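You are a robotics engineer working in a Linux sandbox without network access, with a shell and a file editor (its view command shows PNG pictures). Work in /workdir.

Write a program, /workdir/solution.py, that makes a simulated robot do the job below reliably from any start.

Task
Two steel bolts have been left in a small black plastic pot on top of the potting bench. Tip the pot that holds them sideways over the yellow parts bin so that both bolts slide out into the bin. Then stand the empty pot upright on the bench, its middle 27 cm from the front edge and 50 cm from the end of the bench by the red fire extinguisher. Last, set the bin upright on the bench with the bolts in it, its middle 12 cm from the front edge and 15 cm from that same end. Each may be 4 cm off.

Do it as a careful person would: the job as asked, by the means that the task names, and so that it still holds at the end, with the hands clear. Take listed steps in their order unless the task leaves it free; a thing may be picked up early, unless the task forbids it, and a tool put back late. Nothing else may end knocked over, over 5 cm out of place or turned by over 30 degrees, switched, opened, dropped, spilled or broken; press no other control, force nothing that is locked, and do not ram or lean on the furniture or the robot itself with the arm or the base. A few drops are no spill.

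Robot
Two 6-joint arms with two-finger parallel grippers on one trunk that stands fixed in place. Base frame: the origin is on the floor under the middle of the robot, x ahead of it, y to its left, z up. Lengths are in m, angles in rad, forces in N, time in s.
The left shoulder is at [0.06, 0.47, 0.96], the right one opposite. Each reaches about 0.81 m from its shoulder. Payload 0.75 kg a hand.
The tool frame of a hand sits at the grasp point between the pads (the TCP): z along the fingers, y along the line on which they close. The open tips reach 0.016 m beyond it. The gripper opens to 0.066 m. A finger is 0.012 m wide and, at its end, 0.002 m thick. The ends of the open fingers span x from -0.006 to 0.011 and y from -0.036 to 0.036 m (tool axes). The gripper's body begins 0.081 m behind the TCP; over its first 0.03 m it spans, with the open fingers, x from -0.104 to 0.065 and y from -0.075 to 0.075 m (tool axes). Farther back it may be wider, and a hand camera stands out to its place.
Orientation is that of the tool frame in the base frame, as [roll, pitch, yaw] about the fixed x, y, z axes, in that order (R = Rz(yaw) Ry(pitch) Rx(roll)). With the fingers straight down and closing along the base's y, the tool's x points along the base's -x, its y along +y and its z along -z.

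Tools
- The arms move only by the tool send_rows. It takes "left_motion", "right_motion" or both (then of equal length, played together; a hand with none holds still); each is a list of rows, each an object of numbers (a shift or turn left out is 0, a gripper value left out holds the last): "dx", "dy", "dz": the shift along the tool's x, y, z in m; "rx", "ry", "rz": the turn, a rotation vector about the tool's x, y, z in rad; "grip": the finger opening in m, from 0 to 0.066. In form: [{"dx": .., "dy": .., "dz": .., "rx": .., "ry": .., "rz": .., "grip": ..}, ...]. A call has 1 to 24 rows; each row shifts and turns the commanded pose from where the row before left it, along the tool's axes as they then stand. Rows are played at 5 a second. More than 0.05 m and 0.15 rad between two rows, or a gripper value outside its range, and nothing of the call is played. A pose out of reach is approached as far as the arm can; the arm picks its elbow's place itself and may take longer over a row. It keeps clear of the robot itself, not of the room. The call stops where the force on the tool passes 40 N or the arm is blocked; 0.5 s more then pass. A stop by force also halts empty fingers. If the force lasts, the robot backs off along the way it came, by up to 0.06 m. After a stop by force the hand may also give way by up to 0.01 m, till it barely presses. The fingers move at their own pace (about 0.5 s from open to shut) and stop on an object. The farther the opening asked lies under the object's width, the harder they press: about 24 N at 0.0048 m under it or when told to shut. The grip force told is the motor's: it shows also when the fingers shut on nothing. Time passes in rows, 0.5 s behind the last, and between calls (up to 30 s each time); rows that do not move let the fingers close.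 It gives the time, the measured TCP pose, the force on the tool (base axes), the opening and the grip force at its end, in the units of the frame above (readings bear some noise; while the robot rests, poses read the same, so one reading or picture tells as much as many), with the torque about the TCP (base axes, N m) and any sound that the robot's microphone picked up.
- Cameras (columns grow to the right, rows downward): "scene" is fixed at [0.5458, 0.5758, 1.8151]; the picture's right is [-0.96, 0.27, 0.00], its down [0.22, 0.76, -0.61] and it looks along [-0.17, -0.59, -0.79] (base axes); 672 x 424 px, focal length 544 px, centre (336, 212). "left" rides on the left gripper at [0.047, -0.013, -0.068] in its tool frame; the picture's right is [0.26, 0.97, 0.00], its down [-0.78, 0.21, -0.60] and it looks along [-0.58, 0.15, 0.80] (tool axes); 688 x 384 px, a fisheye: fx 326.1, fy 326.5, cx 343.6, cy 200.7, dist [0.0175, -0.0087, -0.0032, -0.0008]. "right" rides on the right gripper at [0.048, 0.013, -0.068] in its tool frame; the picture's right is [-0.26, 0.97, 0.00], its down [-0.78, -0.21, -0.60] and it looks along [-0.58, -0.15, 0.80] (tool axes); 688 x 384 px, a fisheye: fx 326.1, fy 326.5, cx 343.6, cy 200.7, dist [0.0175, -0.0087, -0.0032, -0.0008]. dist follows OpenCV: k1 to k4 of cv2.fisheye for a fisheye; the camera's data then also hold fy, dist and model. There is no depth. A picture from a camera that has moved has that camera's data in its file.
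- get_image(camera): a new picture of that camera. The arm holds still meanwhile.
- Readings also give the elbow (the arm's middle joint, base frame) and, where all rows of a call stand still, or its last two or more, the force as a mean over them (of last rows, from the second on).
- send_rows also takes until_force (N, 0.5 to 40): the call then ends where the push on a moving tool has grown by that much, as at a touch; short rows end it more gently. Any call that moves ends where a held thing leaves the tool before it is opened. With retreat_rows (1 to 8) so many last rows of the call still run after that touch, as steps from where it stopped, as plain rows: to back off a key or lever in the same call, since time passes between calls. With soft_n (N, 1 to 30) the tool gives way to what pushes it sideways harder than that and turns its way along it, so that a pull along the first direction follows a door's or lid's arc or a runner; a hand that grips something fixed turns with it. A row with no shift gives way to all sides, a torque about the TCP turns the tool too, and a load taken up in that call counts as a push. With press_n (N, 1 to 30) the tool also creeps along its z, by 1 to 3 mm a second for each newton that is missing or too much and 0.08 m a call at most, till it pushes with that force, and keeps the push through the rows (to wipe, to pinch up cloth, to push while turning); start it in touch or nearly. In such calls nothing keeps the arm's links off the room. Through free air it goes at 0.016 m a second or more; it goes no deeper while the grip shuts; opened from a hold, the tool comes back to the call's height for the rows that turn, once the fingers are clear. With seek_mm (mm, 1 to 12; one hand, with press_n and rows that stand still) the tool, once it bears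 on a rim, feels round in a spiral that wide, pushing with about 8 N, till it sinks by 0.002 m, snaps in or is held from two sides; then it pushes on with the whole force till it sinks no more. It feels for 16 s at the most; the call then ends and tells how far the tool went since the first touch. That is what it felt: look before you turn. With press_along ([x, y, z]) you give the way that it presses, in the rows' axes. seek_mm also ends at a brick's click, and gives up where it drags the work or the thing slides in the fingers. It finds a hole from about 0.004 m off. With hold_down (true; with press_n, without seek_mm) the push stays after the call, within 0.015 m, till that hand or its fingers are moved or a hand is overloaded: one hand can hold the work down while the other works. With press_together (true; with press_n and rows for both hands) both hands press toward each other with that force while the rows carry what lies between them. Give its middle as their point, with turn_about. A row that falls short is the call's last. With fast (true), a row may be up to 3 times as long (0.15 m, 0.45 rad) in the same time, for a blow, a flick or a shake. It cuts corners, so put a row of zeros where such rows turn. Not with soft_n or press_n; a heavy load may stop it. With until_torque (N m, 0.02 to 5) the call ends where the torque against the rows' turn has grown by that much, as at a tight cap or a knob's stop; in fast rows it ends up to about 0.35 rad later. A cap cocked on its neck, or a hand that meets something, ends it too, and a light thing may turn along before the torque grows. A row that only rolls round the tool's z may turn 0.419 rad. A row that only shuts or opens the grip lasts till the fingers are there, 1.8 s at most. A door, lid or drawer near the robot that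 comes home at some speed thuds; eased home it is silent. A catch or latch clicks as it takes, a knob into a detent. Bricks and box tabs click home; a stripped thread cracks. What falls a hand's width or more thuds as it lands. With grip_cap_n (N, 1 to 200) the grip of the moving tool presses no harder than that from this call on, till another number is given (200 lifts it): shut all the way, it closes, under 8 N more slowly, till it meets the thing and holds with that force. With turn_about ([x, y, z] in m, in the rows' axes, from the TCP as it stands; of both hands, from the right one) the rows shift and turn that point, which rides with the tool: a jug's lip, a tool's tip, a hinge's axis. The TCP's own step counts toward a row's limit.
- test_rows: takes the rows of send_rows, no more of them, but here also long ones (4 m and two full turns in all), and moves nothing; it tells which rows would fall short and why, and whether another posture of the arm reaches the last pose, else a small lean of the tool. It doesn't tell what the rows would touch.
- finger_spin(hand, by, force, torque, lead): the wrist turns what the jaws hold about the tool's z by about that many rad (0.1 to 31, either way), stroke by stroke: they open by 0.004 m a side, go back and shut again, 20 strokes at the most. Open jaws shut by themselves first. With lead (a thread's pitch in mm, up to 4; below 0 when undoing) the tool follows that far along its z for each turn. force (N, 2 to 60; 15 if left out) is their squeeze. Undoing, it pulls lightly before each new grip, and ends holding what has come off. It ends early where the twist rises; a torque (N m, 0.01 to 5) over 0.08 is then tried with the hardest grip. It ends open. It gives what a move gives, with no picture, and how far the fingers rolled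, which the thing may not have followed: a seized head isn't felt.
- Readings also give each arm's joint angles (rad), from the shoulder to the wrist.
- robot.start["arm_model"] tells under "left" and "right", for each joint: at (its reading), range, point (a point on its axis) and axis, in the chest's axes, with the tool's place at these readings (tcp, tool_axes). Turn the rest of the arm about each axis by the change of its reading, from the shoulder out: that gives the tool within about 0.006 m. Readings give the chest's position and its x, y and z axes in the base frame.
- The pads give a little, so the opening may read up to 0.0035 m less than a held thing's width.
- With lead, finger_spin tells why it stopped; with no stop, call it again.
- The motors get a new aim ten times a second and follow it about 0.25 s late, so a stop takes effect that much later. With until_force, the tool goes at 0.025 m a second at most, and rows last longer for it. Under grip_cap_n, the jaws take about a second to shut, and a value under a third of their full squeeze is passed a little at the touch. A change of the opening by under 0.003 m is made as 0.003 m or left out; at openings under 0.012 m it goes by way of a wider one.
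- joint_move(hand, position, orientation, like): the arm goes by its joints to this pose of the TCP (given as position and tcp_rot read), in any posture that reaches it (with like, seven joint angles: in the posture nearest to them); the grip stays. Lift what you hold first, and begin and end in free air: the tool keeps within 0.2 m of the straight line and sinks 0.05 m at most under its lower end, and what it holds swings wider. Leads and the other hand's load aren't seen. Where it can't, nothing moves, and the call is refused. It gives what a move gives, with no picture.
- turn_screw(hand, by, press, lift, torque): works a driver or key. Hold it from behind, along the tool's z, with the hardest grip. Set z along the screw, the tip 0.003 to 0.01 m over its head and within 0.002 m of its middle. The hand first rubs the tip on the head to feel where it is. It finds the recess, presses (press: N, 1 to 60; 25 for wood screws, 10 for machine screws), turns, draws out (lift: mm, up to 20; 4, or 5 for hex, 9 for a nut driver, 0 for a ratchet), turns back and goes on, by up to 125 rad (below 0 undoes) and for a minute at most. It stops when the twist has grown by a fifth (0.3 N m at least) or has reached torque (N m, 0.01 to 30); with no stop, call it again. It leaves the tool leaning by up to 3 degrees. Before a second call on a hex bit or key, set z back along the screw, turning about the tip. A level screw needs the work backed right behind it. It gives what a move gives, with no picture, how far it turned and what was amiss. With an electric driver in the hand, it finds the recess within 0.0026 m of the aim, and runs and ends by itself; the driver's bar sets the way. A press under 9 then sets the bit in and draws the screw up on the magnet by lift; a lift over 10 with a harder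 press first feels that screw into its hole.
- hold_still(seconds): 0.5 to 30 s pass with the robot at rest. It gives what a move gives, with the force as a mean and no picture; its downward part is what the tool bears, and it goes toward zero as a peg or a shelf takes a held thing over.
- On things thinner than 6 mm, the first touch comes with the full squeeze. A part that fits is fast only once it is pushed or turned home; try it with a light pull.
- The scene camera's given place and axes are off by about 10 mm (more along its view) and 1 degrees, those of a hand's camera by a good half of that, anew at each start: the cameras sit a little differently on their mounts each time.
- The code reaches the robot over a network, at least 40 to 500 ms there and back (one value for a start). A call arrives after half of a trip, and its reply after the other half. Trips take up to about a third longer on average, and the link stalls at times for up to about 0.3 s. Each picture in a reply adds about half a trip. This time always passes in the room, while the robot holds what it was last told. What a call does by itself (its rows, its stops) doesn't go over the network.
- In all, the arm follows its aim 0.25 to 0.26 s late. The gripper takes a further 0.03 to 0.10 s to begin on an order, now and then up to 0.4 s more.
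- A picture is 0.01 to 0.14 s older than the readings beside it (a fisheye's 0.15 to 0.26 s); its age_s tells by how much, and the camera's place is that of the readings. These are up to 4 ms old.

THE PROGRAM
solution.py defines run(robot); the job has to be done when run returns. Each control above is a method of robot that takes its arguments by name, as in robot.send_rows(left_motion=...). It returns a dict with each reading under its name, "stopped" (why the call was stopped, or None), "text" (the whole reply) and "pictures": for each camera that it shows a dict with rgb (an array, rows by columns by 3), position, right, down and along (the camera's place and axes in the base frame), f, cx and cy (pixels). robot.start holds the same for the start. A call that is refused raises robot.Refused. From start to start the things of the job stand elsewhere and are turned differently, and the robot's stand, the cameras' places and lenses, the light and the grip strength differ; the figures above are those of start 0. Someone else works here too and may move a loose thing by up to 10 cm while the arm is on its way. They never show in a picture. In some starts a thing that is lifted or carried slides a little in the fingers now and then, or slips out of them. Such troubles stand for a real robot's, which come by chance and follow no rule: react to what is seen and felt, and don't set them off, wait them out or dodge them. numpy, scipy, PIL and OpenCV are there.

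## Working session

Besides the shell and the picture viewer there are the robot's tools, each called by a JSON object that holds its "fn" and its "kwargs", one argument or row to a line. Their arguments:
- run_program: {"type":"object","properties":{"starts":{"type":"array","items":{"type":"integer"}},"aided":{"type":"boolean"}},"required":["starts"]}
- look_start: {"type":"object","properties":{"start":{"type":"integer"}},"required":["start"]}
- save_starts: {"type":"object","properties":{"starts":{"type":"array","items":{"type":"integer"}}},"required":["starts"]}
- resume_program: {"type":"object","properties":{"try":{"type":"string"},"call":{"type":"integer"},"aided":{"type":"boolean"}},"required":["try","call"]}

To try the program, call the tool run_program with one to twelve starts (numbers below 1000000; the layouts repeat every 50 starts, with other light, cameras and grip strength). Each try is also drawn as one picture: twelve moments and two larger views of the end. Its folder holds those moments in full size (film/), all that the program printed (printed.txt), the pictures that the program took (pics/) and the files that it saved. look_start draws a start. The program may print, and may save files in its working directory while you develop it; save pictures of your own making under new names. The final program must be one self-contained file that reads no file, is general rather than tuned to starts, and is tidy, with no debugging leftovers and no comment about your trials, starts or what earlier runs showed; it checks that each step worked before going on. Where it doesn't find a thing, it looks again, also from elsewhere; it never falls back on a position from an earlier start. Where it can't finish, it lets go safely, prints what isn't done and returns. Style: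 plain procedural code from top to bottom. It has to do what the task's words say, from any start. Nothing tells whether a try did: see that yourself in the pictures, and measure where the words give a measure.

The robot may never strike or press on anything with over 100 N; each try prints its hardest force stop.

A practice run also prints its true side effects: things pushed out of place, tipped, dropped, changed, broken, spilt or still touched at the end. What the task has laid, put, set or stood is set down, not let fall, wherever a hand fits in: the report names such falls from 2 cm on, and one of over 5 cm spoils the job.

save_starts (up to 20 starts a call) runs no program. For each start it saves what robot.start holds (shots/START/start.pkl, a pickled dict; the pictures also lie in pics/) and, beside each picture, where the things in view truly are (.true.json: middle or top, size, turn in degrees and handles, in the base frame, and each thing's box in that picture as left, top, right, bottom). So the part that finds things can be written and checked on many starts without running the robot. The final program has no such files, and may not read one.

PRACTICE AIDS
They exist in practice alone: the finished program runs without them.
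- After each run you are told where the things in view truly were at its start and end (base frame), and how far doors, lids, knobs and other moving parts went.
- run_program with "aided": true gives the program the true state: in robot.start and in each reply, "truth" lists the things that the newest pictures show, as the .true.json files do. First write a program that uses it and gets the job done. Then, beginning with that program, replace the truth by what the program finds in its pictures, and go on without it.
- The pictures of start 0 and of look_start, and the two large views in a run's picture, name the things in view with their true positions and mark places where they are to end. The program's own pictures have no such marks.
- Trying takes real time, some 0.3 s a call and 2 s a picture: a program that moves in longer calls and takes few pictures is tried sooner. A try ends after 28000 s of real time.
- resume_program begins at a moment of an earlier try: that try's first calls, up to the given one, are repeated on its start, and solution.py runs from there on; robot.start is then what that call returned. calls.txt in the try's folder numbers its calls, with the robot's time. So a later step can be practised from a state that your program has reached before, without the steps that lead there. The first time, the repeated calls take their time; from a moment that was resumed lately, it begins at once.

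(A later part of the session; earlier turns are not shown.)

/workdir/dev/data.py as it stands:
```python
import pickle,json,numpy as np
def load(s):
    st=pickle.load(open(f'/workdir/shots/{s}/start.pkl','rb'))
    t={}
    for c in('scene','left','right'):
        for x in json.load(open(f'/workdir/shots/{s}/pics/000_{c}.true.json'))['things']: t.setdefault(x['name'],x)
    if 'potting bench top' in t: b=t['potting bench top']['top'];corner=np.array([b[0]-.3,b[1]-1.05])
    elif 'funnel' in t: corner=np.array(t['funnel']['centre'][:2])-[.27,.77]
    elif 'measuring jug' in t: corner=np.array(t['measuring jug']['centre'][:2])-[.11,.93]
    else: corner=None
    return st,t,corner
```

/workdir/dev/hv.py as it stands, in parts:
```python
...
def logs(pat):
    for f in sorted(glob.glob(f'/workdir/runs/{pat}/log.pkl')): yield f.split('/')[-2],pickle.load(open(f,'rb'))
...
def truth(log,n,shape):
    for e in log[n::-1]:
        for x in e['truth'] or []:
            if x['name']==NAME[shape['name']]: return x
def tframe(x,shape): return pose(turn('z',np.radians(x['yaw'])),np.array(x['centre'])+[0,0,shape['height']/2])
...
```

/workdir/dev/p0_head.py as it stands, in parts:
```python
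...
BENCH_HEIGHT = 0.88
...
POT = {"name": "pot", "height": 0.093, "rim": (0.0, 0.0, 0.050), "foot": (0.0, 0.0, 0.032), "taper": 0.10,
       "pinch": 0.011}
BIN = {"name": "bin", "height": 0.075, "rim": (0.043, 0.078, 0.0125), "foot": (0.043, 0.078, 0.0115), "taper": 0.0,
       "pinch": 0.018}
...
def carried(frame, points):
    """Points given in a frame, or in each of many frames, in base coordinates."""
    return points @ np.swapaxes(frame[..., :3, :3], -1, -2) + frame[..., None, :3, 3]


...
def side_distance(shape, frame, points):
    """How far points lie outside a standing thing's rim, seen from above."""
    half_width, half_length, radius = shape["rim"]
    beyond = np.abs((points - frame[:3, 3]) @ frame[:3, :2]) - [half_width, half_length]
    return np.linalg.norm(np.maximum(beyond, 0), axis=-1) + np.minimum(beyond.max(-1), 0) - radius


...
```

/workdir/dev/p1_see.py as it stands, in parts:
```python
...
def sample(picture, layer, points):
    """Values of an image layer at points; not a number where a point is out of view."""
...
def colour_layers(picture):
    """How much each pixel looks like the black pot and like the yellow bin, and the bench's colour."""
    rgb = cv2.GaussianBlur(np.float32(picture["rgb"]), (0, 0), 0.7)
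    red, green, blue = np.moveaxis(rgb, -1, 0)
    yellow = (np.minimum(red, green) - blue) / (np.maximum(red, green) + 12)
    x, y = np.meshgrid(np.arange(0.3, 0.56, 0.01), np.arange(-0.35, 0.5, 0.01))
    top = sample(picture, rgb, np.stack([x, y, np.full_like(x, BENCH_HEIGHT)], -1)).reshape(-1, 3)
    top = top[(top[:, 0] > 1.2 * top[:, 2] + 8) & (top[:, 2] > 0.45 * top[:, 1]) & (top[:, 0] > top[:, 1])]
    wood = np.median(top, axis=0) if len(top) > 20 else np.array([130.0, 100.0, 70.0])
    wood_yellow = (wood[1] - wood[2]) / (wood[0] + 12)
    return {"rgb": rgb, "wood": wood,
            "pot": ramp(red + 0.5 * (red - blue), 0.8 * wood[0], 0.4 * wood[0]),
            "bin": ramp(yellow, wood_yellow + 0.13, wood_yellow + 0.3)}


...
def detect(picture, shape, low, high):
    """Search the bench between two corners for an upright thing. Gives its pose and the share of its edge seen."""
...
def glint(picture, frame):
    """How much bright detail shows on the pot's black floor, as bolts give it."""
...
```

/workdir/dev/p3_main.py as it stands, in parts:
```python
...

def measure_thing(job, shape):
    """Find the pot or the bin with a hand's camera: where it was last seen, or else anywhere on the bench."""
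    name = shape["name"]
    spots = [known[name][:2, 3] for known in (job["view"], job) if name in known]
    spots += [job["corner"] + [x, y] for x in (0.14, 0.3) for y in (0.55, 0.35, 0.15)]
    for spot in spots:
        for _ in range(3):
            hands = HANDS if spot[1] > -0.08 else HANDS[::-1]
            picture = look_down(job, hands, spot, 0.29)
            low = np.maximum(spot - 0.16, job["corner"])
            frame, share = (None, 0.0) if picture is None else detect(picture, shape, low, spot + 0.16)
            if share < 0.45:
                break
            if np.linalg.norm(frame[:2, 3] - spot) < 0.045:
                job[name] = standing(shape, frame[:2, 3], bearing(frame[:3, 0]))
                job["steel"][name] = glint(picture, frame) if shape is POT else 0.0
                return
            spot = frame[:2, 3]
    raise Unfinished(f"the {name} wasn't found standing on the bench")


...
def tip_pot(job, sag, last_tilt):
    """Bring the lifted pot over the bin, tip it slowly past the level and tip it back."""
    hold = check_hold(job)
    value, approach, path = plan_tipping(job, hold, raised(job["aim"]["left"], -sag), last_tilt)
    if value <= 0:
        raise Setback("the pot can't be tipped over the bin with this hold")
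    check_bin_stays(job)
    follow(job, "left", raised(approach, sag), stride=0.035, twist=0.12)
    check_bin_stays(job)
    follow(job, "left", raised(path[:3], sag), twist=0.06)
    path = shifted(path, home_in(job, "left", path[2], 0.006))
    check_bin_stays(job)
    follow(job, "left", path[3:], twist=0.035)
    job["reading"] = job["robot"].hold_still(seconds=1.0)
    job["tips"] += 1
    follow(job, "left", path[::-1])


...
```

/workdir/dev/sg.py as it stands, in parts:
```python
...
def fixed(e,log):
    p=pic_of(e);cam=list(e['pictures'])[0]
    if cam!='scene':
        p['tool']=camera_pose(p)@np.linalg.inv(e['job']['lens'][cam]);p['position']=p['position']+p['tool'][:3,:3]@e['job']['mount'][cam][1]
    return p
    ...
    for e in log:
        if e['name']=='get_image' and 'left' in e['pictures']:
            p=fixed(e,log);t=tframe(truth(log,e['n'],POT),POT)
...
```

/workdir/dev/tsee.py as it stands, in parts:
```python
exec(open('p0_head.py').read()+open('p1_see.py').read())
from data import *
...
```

View /tmp/r.png

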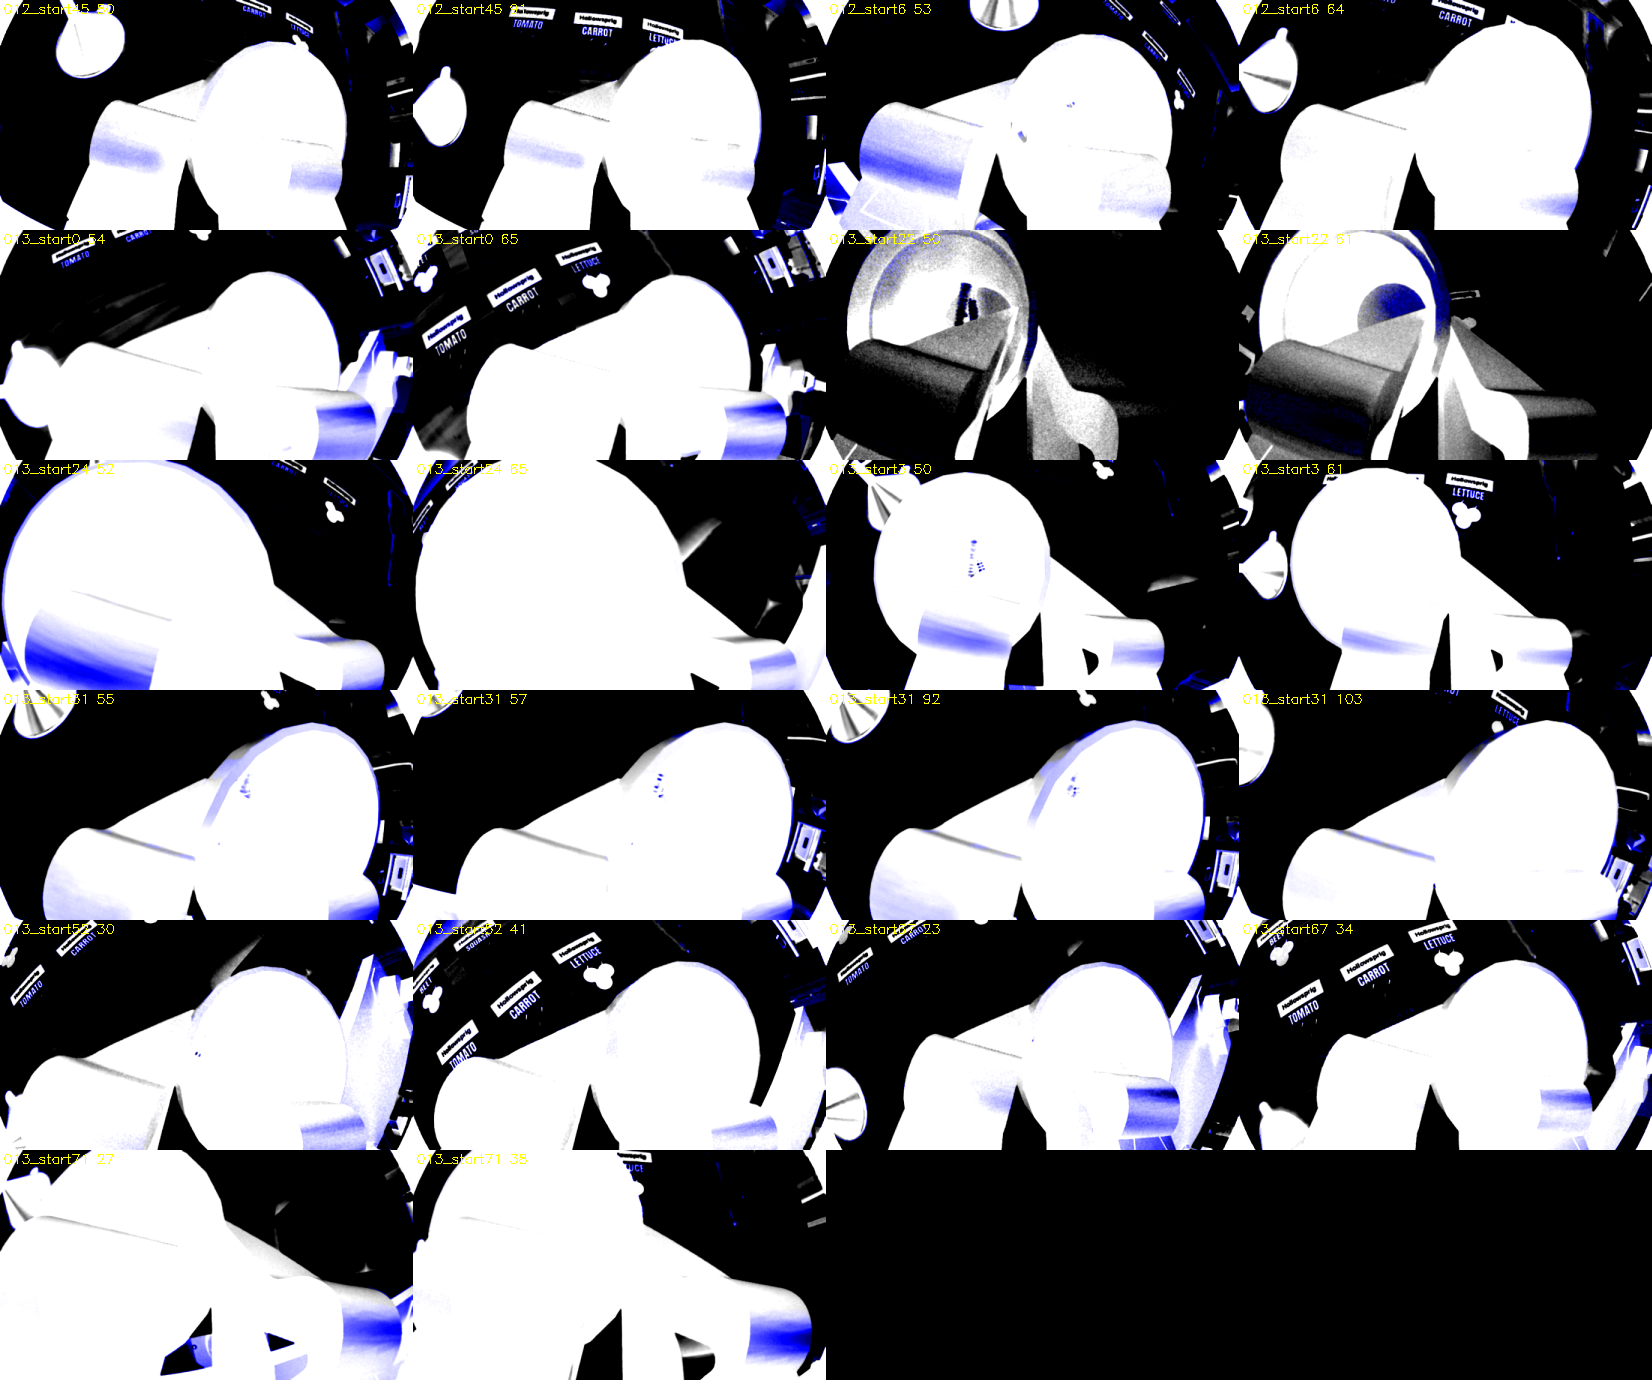

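```bash
cd /workdir/dev; python - <<'E'
s=open('p1_see.py').read()
old=s[s.index("    x, y = np.meshgrid(np.arange(0.3, 0.56, 0.01)"):s.index("    wood_yellow =")]
new='''    x, y = np.meshgrid(np.arange(0.3, 0.7, 0.01), np.arange(-0.35, 0.5, 0.01))
    top = sample(picture, rgb, np.stack([x, y, np.full_like(x, BENCH_HEIGHT)], -1)).reshape(-1, 3)
    top = top[(top[:, 0] > 1.2 * top[:, 2] + 8) & (top[:, 2] > 0.45 * top[:, 1]) & (top[:, 0] > top[:, 1])]
    wood = np.array([130.0, 100.0, 70.0])
    if len(top) > 20:
        wood = np.median(top[top[:, 0] > 0.65 * np.percentile(top[:, 0], 85)], axis=0)
'''
open('p1_see.py','w').write(s.replace(old,new))
E
cd ..; python dev/sg.py '01[23]_*' | grep -v pinch; cat dev/tsee.py
```

```text
012_start45
   sight 43 toolz 1.081 err [ -2.722   1.846 -10.5  ] lean [1.3 0.5] share 1.0 mount [  4.   -2.  -13.5]
   sight 45 toolz 1.011 err [  2.087   8.814 -12.211] lean [1.4 1. ] share 0.79 mount [  4.   -2.  -13.5]
   sight 49 toolz 0.953 err [ 4.993  9.981 -6.099] lean [1. 0.] share 0.69 mount [  4.   -2.  -13.5]
   sight 68 toolz 1.09 err [-3.084  0.986 -9.715] lean [0.8 0.6] share 1.0 mount [  4.   -2.  -13.5]
   sight 71 toolz 1.006 err [ 1.503  7.719 -9.221] lean [0.6 1.1] share 0.81 mount [  4.   -2.  -13.5]
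   sight 74 toolz 0.954 err [ 3.467  9.548 -5.206] lean [1.8 0.5] share 0.81 mount [  4.   -2.  -13.5]
   hold 80 r 0.0413 depth 0.0158 share 0.56 w 0.0081 tilt est 8.0 true 9
   hold 91 r 0.0413 depth 0.0162 share 0.58 w 0.0072 tilt est 4.0 true 4
012_start6
   sight 42 toolz 1.087 err [  2.564 -17.869   5.995] lean [-3.2  2.5] share 0.75 mount [ 0.   6.  -3.5]
   sight 44 toolz 1.028 err [ -3.571 -17.809   1.073] lean [-3.1  1.9] share 0.73 mount [ 0.   6.  -3.5]
   sight 47 toolz 0.962 err [ -8.018 -15.032   2.124] lean [-1.9  3.6] share 0.79 mount [ 0.   6.  -3.5]
   hold 53 r 0.0419 depth 0.0123 share 0.58 w 0.007 tilt est 7.0 true 8
   hold 64 r 0.0422 depth 0.0103 share 0.58 w 0.003 tilt est 12.0 true 6
013_start0
   sight 43 toolz 1.082 err [ -4.953   2.025 -19.31 ] lean [2.8 0.4] share 0.83 mount [-3. -1.  1.]
   sight 45 toolz 1.002 err [ -6.309  -5.042 -14.682] lean [ 1.3 -2. ] share 0.62 mount [-3. -1.  1.]
   sight 48 toolz 0.946 err [-9.831  1.171 -5.576] lean [-3.8 -0.6] share 0.52 mount [-3. -1.  1.]
   hold 54 r 0.0429 depth 0.0051 share 0.46 w 0.0038 tilt est 6.0 true 1
   hold 65 r 0.0447 depth -0.0024 share 0.52 w 0.0019 tilt est 4.0 true 6
013_start22
   sight 41 toolz 1.086 err [ 1.564 -4.09   0.016] lean [-0.6 -0.3] share 0.81 mount [-3.   7.   2.5]
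   sight 43 toolz 1.02 err [-1.143 -4.58  -0.908] lean [-1.  -1.7] share 0.73 mount [-3.   7.   2.5]
   sight 46 toolz 0.958 err [-3.586 -6.187 -1.066] lean [-1.  -0.6] share 0.45 mount [-3.   7.   2.5]
   hold 50 r 0.043 depth 0.0155 share 0.38 w 0.0062 tilt est 15.0 true 13
   hold 61 r 0.0521 depth 0.0204 share 0.4 w 0.0053 tilt est 17.0 true 36
013_start24
   sight 41 toolz 1.079 err [  3.168 -10.363  -5.727] lean [-0.1  1.1] share 0.77 mount [ 0.  -2.   4.5]
   sight 43 toolz 1.01 err [-1.187 -6.646 -8.03 ] lean [-0.2  1.3] share 0.73 mount [ 0.  -2.   4.5]
   sight 45 toolz 0.954 err [-2.552 -3.38  -7.504] lean [-0.5  1.9] share 0.7 mount [ 0.  -2.   4.5]
   hold 52 r 0.0342 depth 0.0213 share 0.4 w 0.0166 tilt est 6.0 true 6
   hold 65 r 0.0345 depth 0.0237 share 0.31 w 0.0141 tilt est 4.0 true 3
013_start3
   sight 41 toolz 1.088 err [3.938 2.486 2.331] lean [-2.2 -1.9] share 0.69 mount [  8.  -2. -10.]
   sight 43 toolz 1.024 err [ 3.035 -1.785  2.626] lean [-0.9 -1.9] share 0.77 mount [  8.  -2. -10.]
   sight 46 toolz 0.964 err [ 2.184 -6.198  2.826] lean [-0.9 -1.9] share 0.77 mount [  8.  -2. -10.]
   hold 50 r 0.0427 depth 0.0098 share 0.67 w 0.0076 tilt est 7.0 true 8
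   hold 61 r 0.0433 depth 0.0087 share 0.71 w 0.0025 tilt est 9.0 true 8
013_start31
   sight 44 toolz 1.087 err [13.714  9.439 -9.337] lean [-0.8  0.9] share 1.0 mount [ 0. -2.  5.]
   sight 46 toolz 1.013 err [ 8.067  1.909 -8.589] lean [-2.3  1.1] share 0.67 mount [ 0. -2.  5.]
   sight 49 toolz 0.954 err [ 2.714 -3.273 -4.019] lean [-4.9 -5. ] share 0.6 mount [ 0. -2.  5.]
   hold 55 r 0.0402 depth 0.0269 share 0.52 w 0.008 tilt est 16.0 true 15
   hold 57 r 0.0331 depth 0.0318 share 0.48 w 0.008 tilt est 3.0 true 7
   sight 81 toolz 1.082 err [ 11.145  10.215 -11.262] lean [-1.1 -0.7] share 0.96 mount [ 0. -2.  5.]
   sight 83 toolz 1.01 err [ 7.027  0.257 -7.185] lean [-2.8 -6.4] share 0.71 mount [ 0. -2.  5.]
   sight 86 toolz 0.955 err [ 1.575 -2.069 -2.87 ] lean [-5.5 -5.3] share 0.65 mount [ 0. -2.  5.]
   hold 92 r 0.04 depth 0.0273 share 0.52 w 0.0077 tilt est 16.0 true 14
   hold 103 r 0.041 depth 0.0222 share 0.52 w 0.0077 tilt est 4.0 true 9
013_start52
   sight 18 toolz 1.086 err [-6.866 -3.479 -4.853] lean [4.1 1.7] share 0.81 mount [1.    2.333 4.667]
   sight 20 toolz 1.016 err [-2.23  -0.801 -3.47 ] lean [2.3 2.8] share 0.79 mount [1.    2.333 4.667]
   sight 24 toolz 0.96 err [1.558 0.514 3.098] lean [ 3.2 -1.2] share 0.56 mount [1.    2.333 4.667]
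   hold 30 r 0.0424 depth 0.0102 share 0.42 w 0.0078 tilt est 4.0 true 4
   hold 41 r 0.0425 depth 0.0079 share 0.62 w 0.0066 tilt est 7.0 true 10
013_start67
   sight 14 toolz 1.085 err [-3.846  1.775 -7.478] lean [3.  0.9] share 1.0 mount [ 3. -3. -8.]
   sight 16 toolz 1.013 err [-2.869  0.768 -6.422] lean [3.2 2.7] share 0.79 mount [ 3. -3. -8.]
   sight 19 toolz 0.957 err [-2.76  -0.939 -3.41 ] lean [ 1.9 -1.9] share 0.65 mount [ 3. -3. -8.]
   hold 23 r 0.0424 depth 0.0201 share 0.42 w 0.0087 tilt est 8.0 true 5
   hold 34 r 0.041 depth 0.0162 share 0.52 w 0.0084 tilt est 4.0 true 1
013_start71
   sight 18 toolz 1.085 err [ 1.073 -5.399  1.768] lean [-1.3  0.5] share 0.83 mount [-13.   3.   2.]
   sight 20 toolz 1.021 err [-3.133 -6.576  0.706] lean [-1.4 -1.7] share 0.71 mount [-13.   3.   2.]
   sight 23 toolz 0.962 err [-7.159 -7.951  0.175] lean [-0.7 -1.2] share 0.6 mount [-13.   3.   2.]
   hold 27 r 0.0426 depth 0.0128 share 0.27 w 0.0049 tilt est 8.0 true 9
   hold 38 r 0.0425 depth 0.0124 share 0.31 w 0.0029 tilt est 9.0 true 7
exec(open('p0_head.py').read()+open('p1_see.py').read())
from data import *
import time
np.set_printoptions(precision=3,suppress=True,linewidth=200)
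R=[]
for s in range(90):
    st,t,c=load(s);pic=dict(st['pictures']['scene']);t0=time.time();pic.update(colour_layers(pic))
    P,sp=detect(pic,POT,[0.25,-0.4],[0.75,0.55]);t1=time.time();B,sb=detect(pic,BIN,[0.25,-0.4],[0.75,0.55]);t2=time.time()
    ep=P[:3,3]-np.r_[t['nursery pot']['centre'][:2],.973];eb=B[:3,3]-np.r_[t['parts bin']['centre'][:2],.955]
    ey=(np.degrees(bearing(B[:3,0]))-t['parts bin']['yaw']+90)%180-90
    R.append(np.r_[ep,eb,eb-ep,ey,sp,sb,t1-t0,t2-t1])
    if sp<0.7 or sb<0.8 or np.linalg.norm((eb-ep)[:2])>0.012 or np.linalg.norm(ep[:2])>0.03: print(s,ep,eb,f'{ey:.1f} {sp:.2f} {sb:.2f}',pic['wood'])
R=np.array(R);print('mean',R.mean(0),'\nstd',R.std(0),'\nmax',abs(R).max(0))
```

```bash
cd /workdir; cat > dev/bf.py <<'E'
__name__='x'
exec(open('/workdir/dev/sg.py').read())
ims=[];pots=[]
for name,log in logs(sys.argv[1]):
    for e,e2 in zip(log,log[1:]):
        if e['name']=='get_image' and 'measure_thing' in e['stack']:
            p=fixed(e,log);spot=p['position'][:2]
            for shape in (BIN,POT):
                t=tframe(truth(log,e['n'],shape),shape)
                if np.linalg.norm(t[:2,3]-spot)>0.06: continue
                f,s=detect(p,shape,spot-.16,spot+.16)
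                if f is None: continue
                bolts=[np.array(x['centre']) for x in (log[-1]['truth'] or []) if 'bolt' in x['name']]
                tipped=any('tip_pot' in q['stack'] and q['name']=='hold_still' for q in log[:e['n']])
                if shape is POT: pots.append((name,e['n'],tipped,round(float(glint(p,f)),2)));continue
                x,y=np.meshgrid(np.arange(-.06,.06,.0008),np.arange(-.095,.095,.0008))
                im=np.nan_to_num(sample(p,p['rgb'],carried(f,np.stack([x,y,0*x-.065],-1).reshape(-1,3)).reshape(x.shape+(3,))))
                im=np.uint8(im[...,::-1]).copy();cv2.putText(im,f"{name[9:]} {e['n']} {int(tipped)}",(2,12),0,.4,(255,0,0),1);ims.append(im)
print([q for q in pots if q[2]]);print([q[3] for q in pots if not q[2]])
while len(ims)%12: ims.append(ims[0]*0)
cv2.imwrite('/tmp/r.png',np.vstack([np.hstack(ims[i:i+12]) for i in range(0,len(ims),12)]))
E
python dev/bf.py '01[23]_*'
```

```text
[('012_start45', 110, True, 0.05), ('012_start6', 79, True, 0.05), ('013_start0', 83, True, 0.03), ('013_start3', 77, True, 0.03), ('013_start31', 120, True, 0.02), ('013_start52', 61, True, 0.05), ('013_start67', 49, True, 0.04), ('013_start71', 59, True, 0.02)]
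[0.82, 0.82, 0.7, 0.52, 0.65, 0.59, 0.78, 0.7, 0.81, 0.71, 0.67, 0.75]
```

View /tmp/r.png

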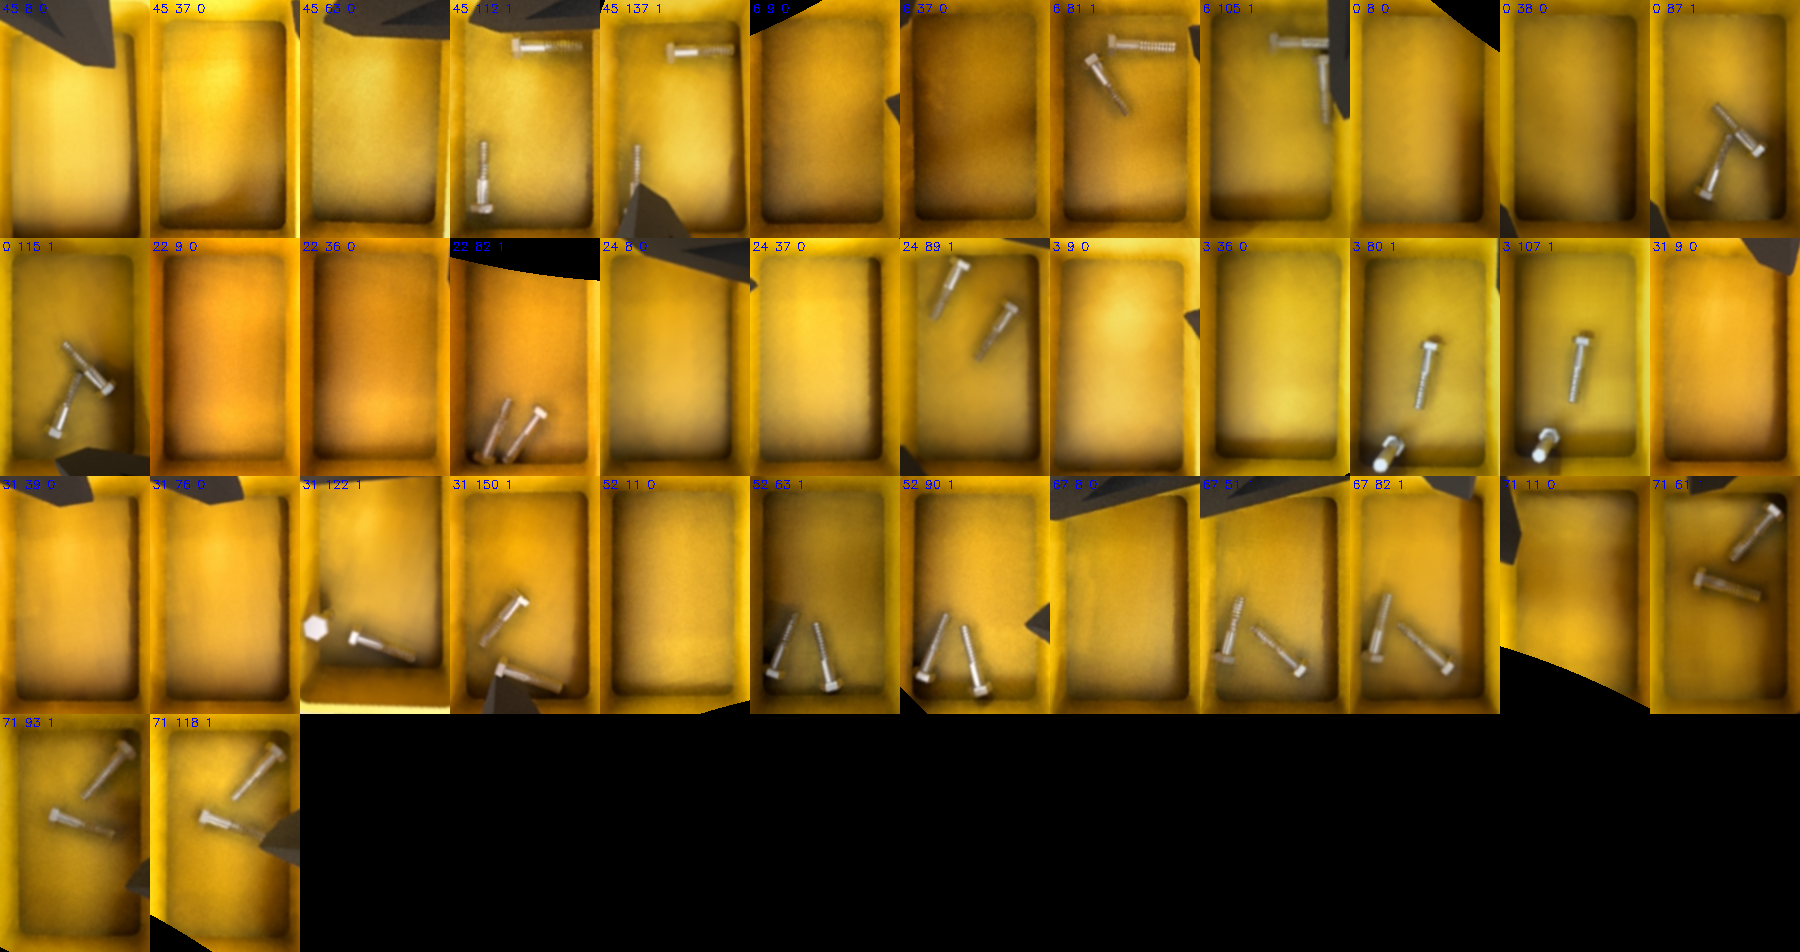

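```bash
cd /workdir; cat > dev/bf.py <<'E'
__name__='x'
exec(open('/workdir/dev/sg.py').read())
def steel(picture,shape,frame):
    step=0.001
    x,y=np.meshgrid(np.arange(-.07,.07,step),np.arange(-.105,.105,step))
    floor=carried(frame,np.stack([x,y,np.full_like(x,0.012-shape['height'])],-1).reshape(-1,3)).reshape(x.shape+(3,))
    rgb=np.nan_to_num(sample(picture,picture['rgb'],floor))
    detail=cv2.morphologyEx(rgb[...,2].copy(),cv2.MORPH_TOPHAT,np.ones((19,19),np.uint8))/picture['wood'].mean()
    inside=side_distance(shape,frame,floor)<(0.002 if shape is BIN else -0.016)
    if shape is BIN: inside&=np.nan_to_num(sample(picture,picture['pot'],floor))<0.3
    mask=np.uint8((detail>0.2)&inside)
    mask=cv2.morphologyEx(mask,cv2.MORPH_CLOSE,np.ones((4,4),np.uint8))
    n,lab,st,_=cv2.connectedComponentsWithStats(mask)
    return rgb,detail*inside,mask,sorted(st[1:,4].tolist())[::-1]
ims=[]
want=BIN if sys.argv[2]=='bin' else POT
for name,log in logs(sys.argv[1]):
    for e,e2 in zip(log,log[1:]):
        if e['name']=='get_image' and 'measure_thing' in e['stack']:
            p=fixed(e,log);spot=p['position'][:2]
            for shape in (want,):
                t=tframe(truth(log,e['n'],shape),shape)
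                if np.linalg.norm(t[:2,3]-spot)>0.06: continue
                f,s=detect(p,shape,spot-.16,spot+.16)
                if f is None: continue
                tipped=any('tip_pot' in q['stack'] and q['name']=='hold_still' for q in log[:e['n']])
                rgb,d,m,a=steel(p,shape,f);print(name,e['n'],tipped,a,d.max().round(2))
                im=np.uint8(rgb[...,::-1]).copy();im[m>0]=(255,0,0);cv2.putText(im,f"{name[9:]} {e['n']} {int(tipped)}",(2,12),0,.4,(255,255,255),1);ims.append(im)
while len(ims)%12: ims.append(ims[0]*0)
cv2.imwrite('/tmp/r.png',np.vstack([np.hstack(ims[i:i+12]) for i in range(0,len(ims),12)]))
E
python dev/bf.py '01[23]_*' pot;python dev/bf.py '01[23]_*' bin
```

```text
012_start45 11 False [713, 91] 1.15
012_start45 61 False [794, 2, 1] 1.35
012_start45 110 True [] 0.09
012_start6 11 False [676, 7] 1.06
012_start6 79 True [] 0.09
013_start0 11 False [188, 116, 103, 88, 7] 1.09
013_start0 83 True [] 0.09
013_start22 11 False [697, 3] 0.95
013_start24 10 False [642] 0.81
013_start3 11 False [623, 111, 2] 1.11
013_start3 77 True [] 0.1
013_start31 12 False [704] 1.03
013_start31 73 False [268, 192, 57, 2, 1] 1.32
013_start31 120 True [] 0.07
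013_start52 14 False [717, 2, 1] 1.06
013_start52 61 True [] 0.12
013_start67 10 False [694, 1] 1.13
013_start67 49 True [] 0.1
013_start71 13 False [605, 101, 8] 1.15
013_start71 59 True [] 0.04
012_start45 8 False [6] 0.23
012_start45 37 False [1] 0.2
012_start45 63 False [] 0.19
012_start45 112 True [472, 465] 1.31
012_start45 137 True [391, 204, 6] 1.23
012_start6 9 False [15] 0.24
012_start6 37 False [] 0.12
012_start6 81 True [515, 257, 59] 1.37
012_start6 105 True [488, 399] 1.08
013_start0 8 False [] 0.05
013_start0 38 False [] 0.07
013_start0 87 True [710] 1.59
013_start0 115 True [784, 1, 1, 1, 1] 1.54
013_start22 9 False [] 0.07
013_start22 36 False [] 0.08
013_start22 82 True [399, 336, 6, 3] 1.48
013_start24 8 False [] 0.06
013_start24 37 False [7, 3] 0.26
013_start24 89 True [491, 294, 1] 1.61
013_start3 9 False [91, 24, 14, 10, 9, 9] 0.29
013_start3 36 False [] 0.16
013_start3 80 True [428, 397, 233] 1.74
013_start3 107 True [400, 365, 105] 1.81
013_start31 9 False [6] 0.22
013_start31 39 False [] 0.16
013_start31 76 False [] 0.15
013_start31 122 True [357, 289, 229, 26, 3, 1] 1.33
013_start31 150 True [369, 259, 18] 1.37
013_start52 11 False [] 0.07
013_start52 63 True [385, 314] 1.65
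013_start52 90 True [433, 354] 1.56
013_start67 8 False [] 0.14
013_start67 51 True [430, 329, 28] 1.22
013_start67 82 True [434, 367] 1.25
013_start71 11 False [] 0.18
013_start71 61 True [373, 276, 3] 1.41
013_start71 93 True [445, 262, 15, 12] 1.1
013_start71 118 True [414, 284, 7] 1.02
```

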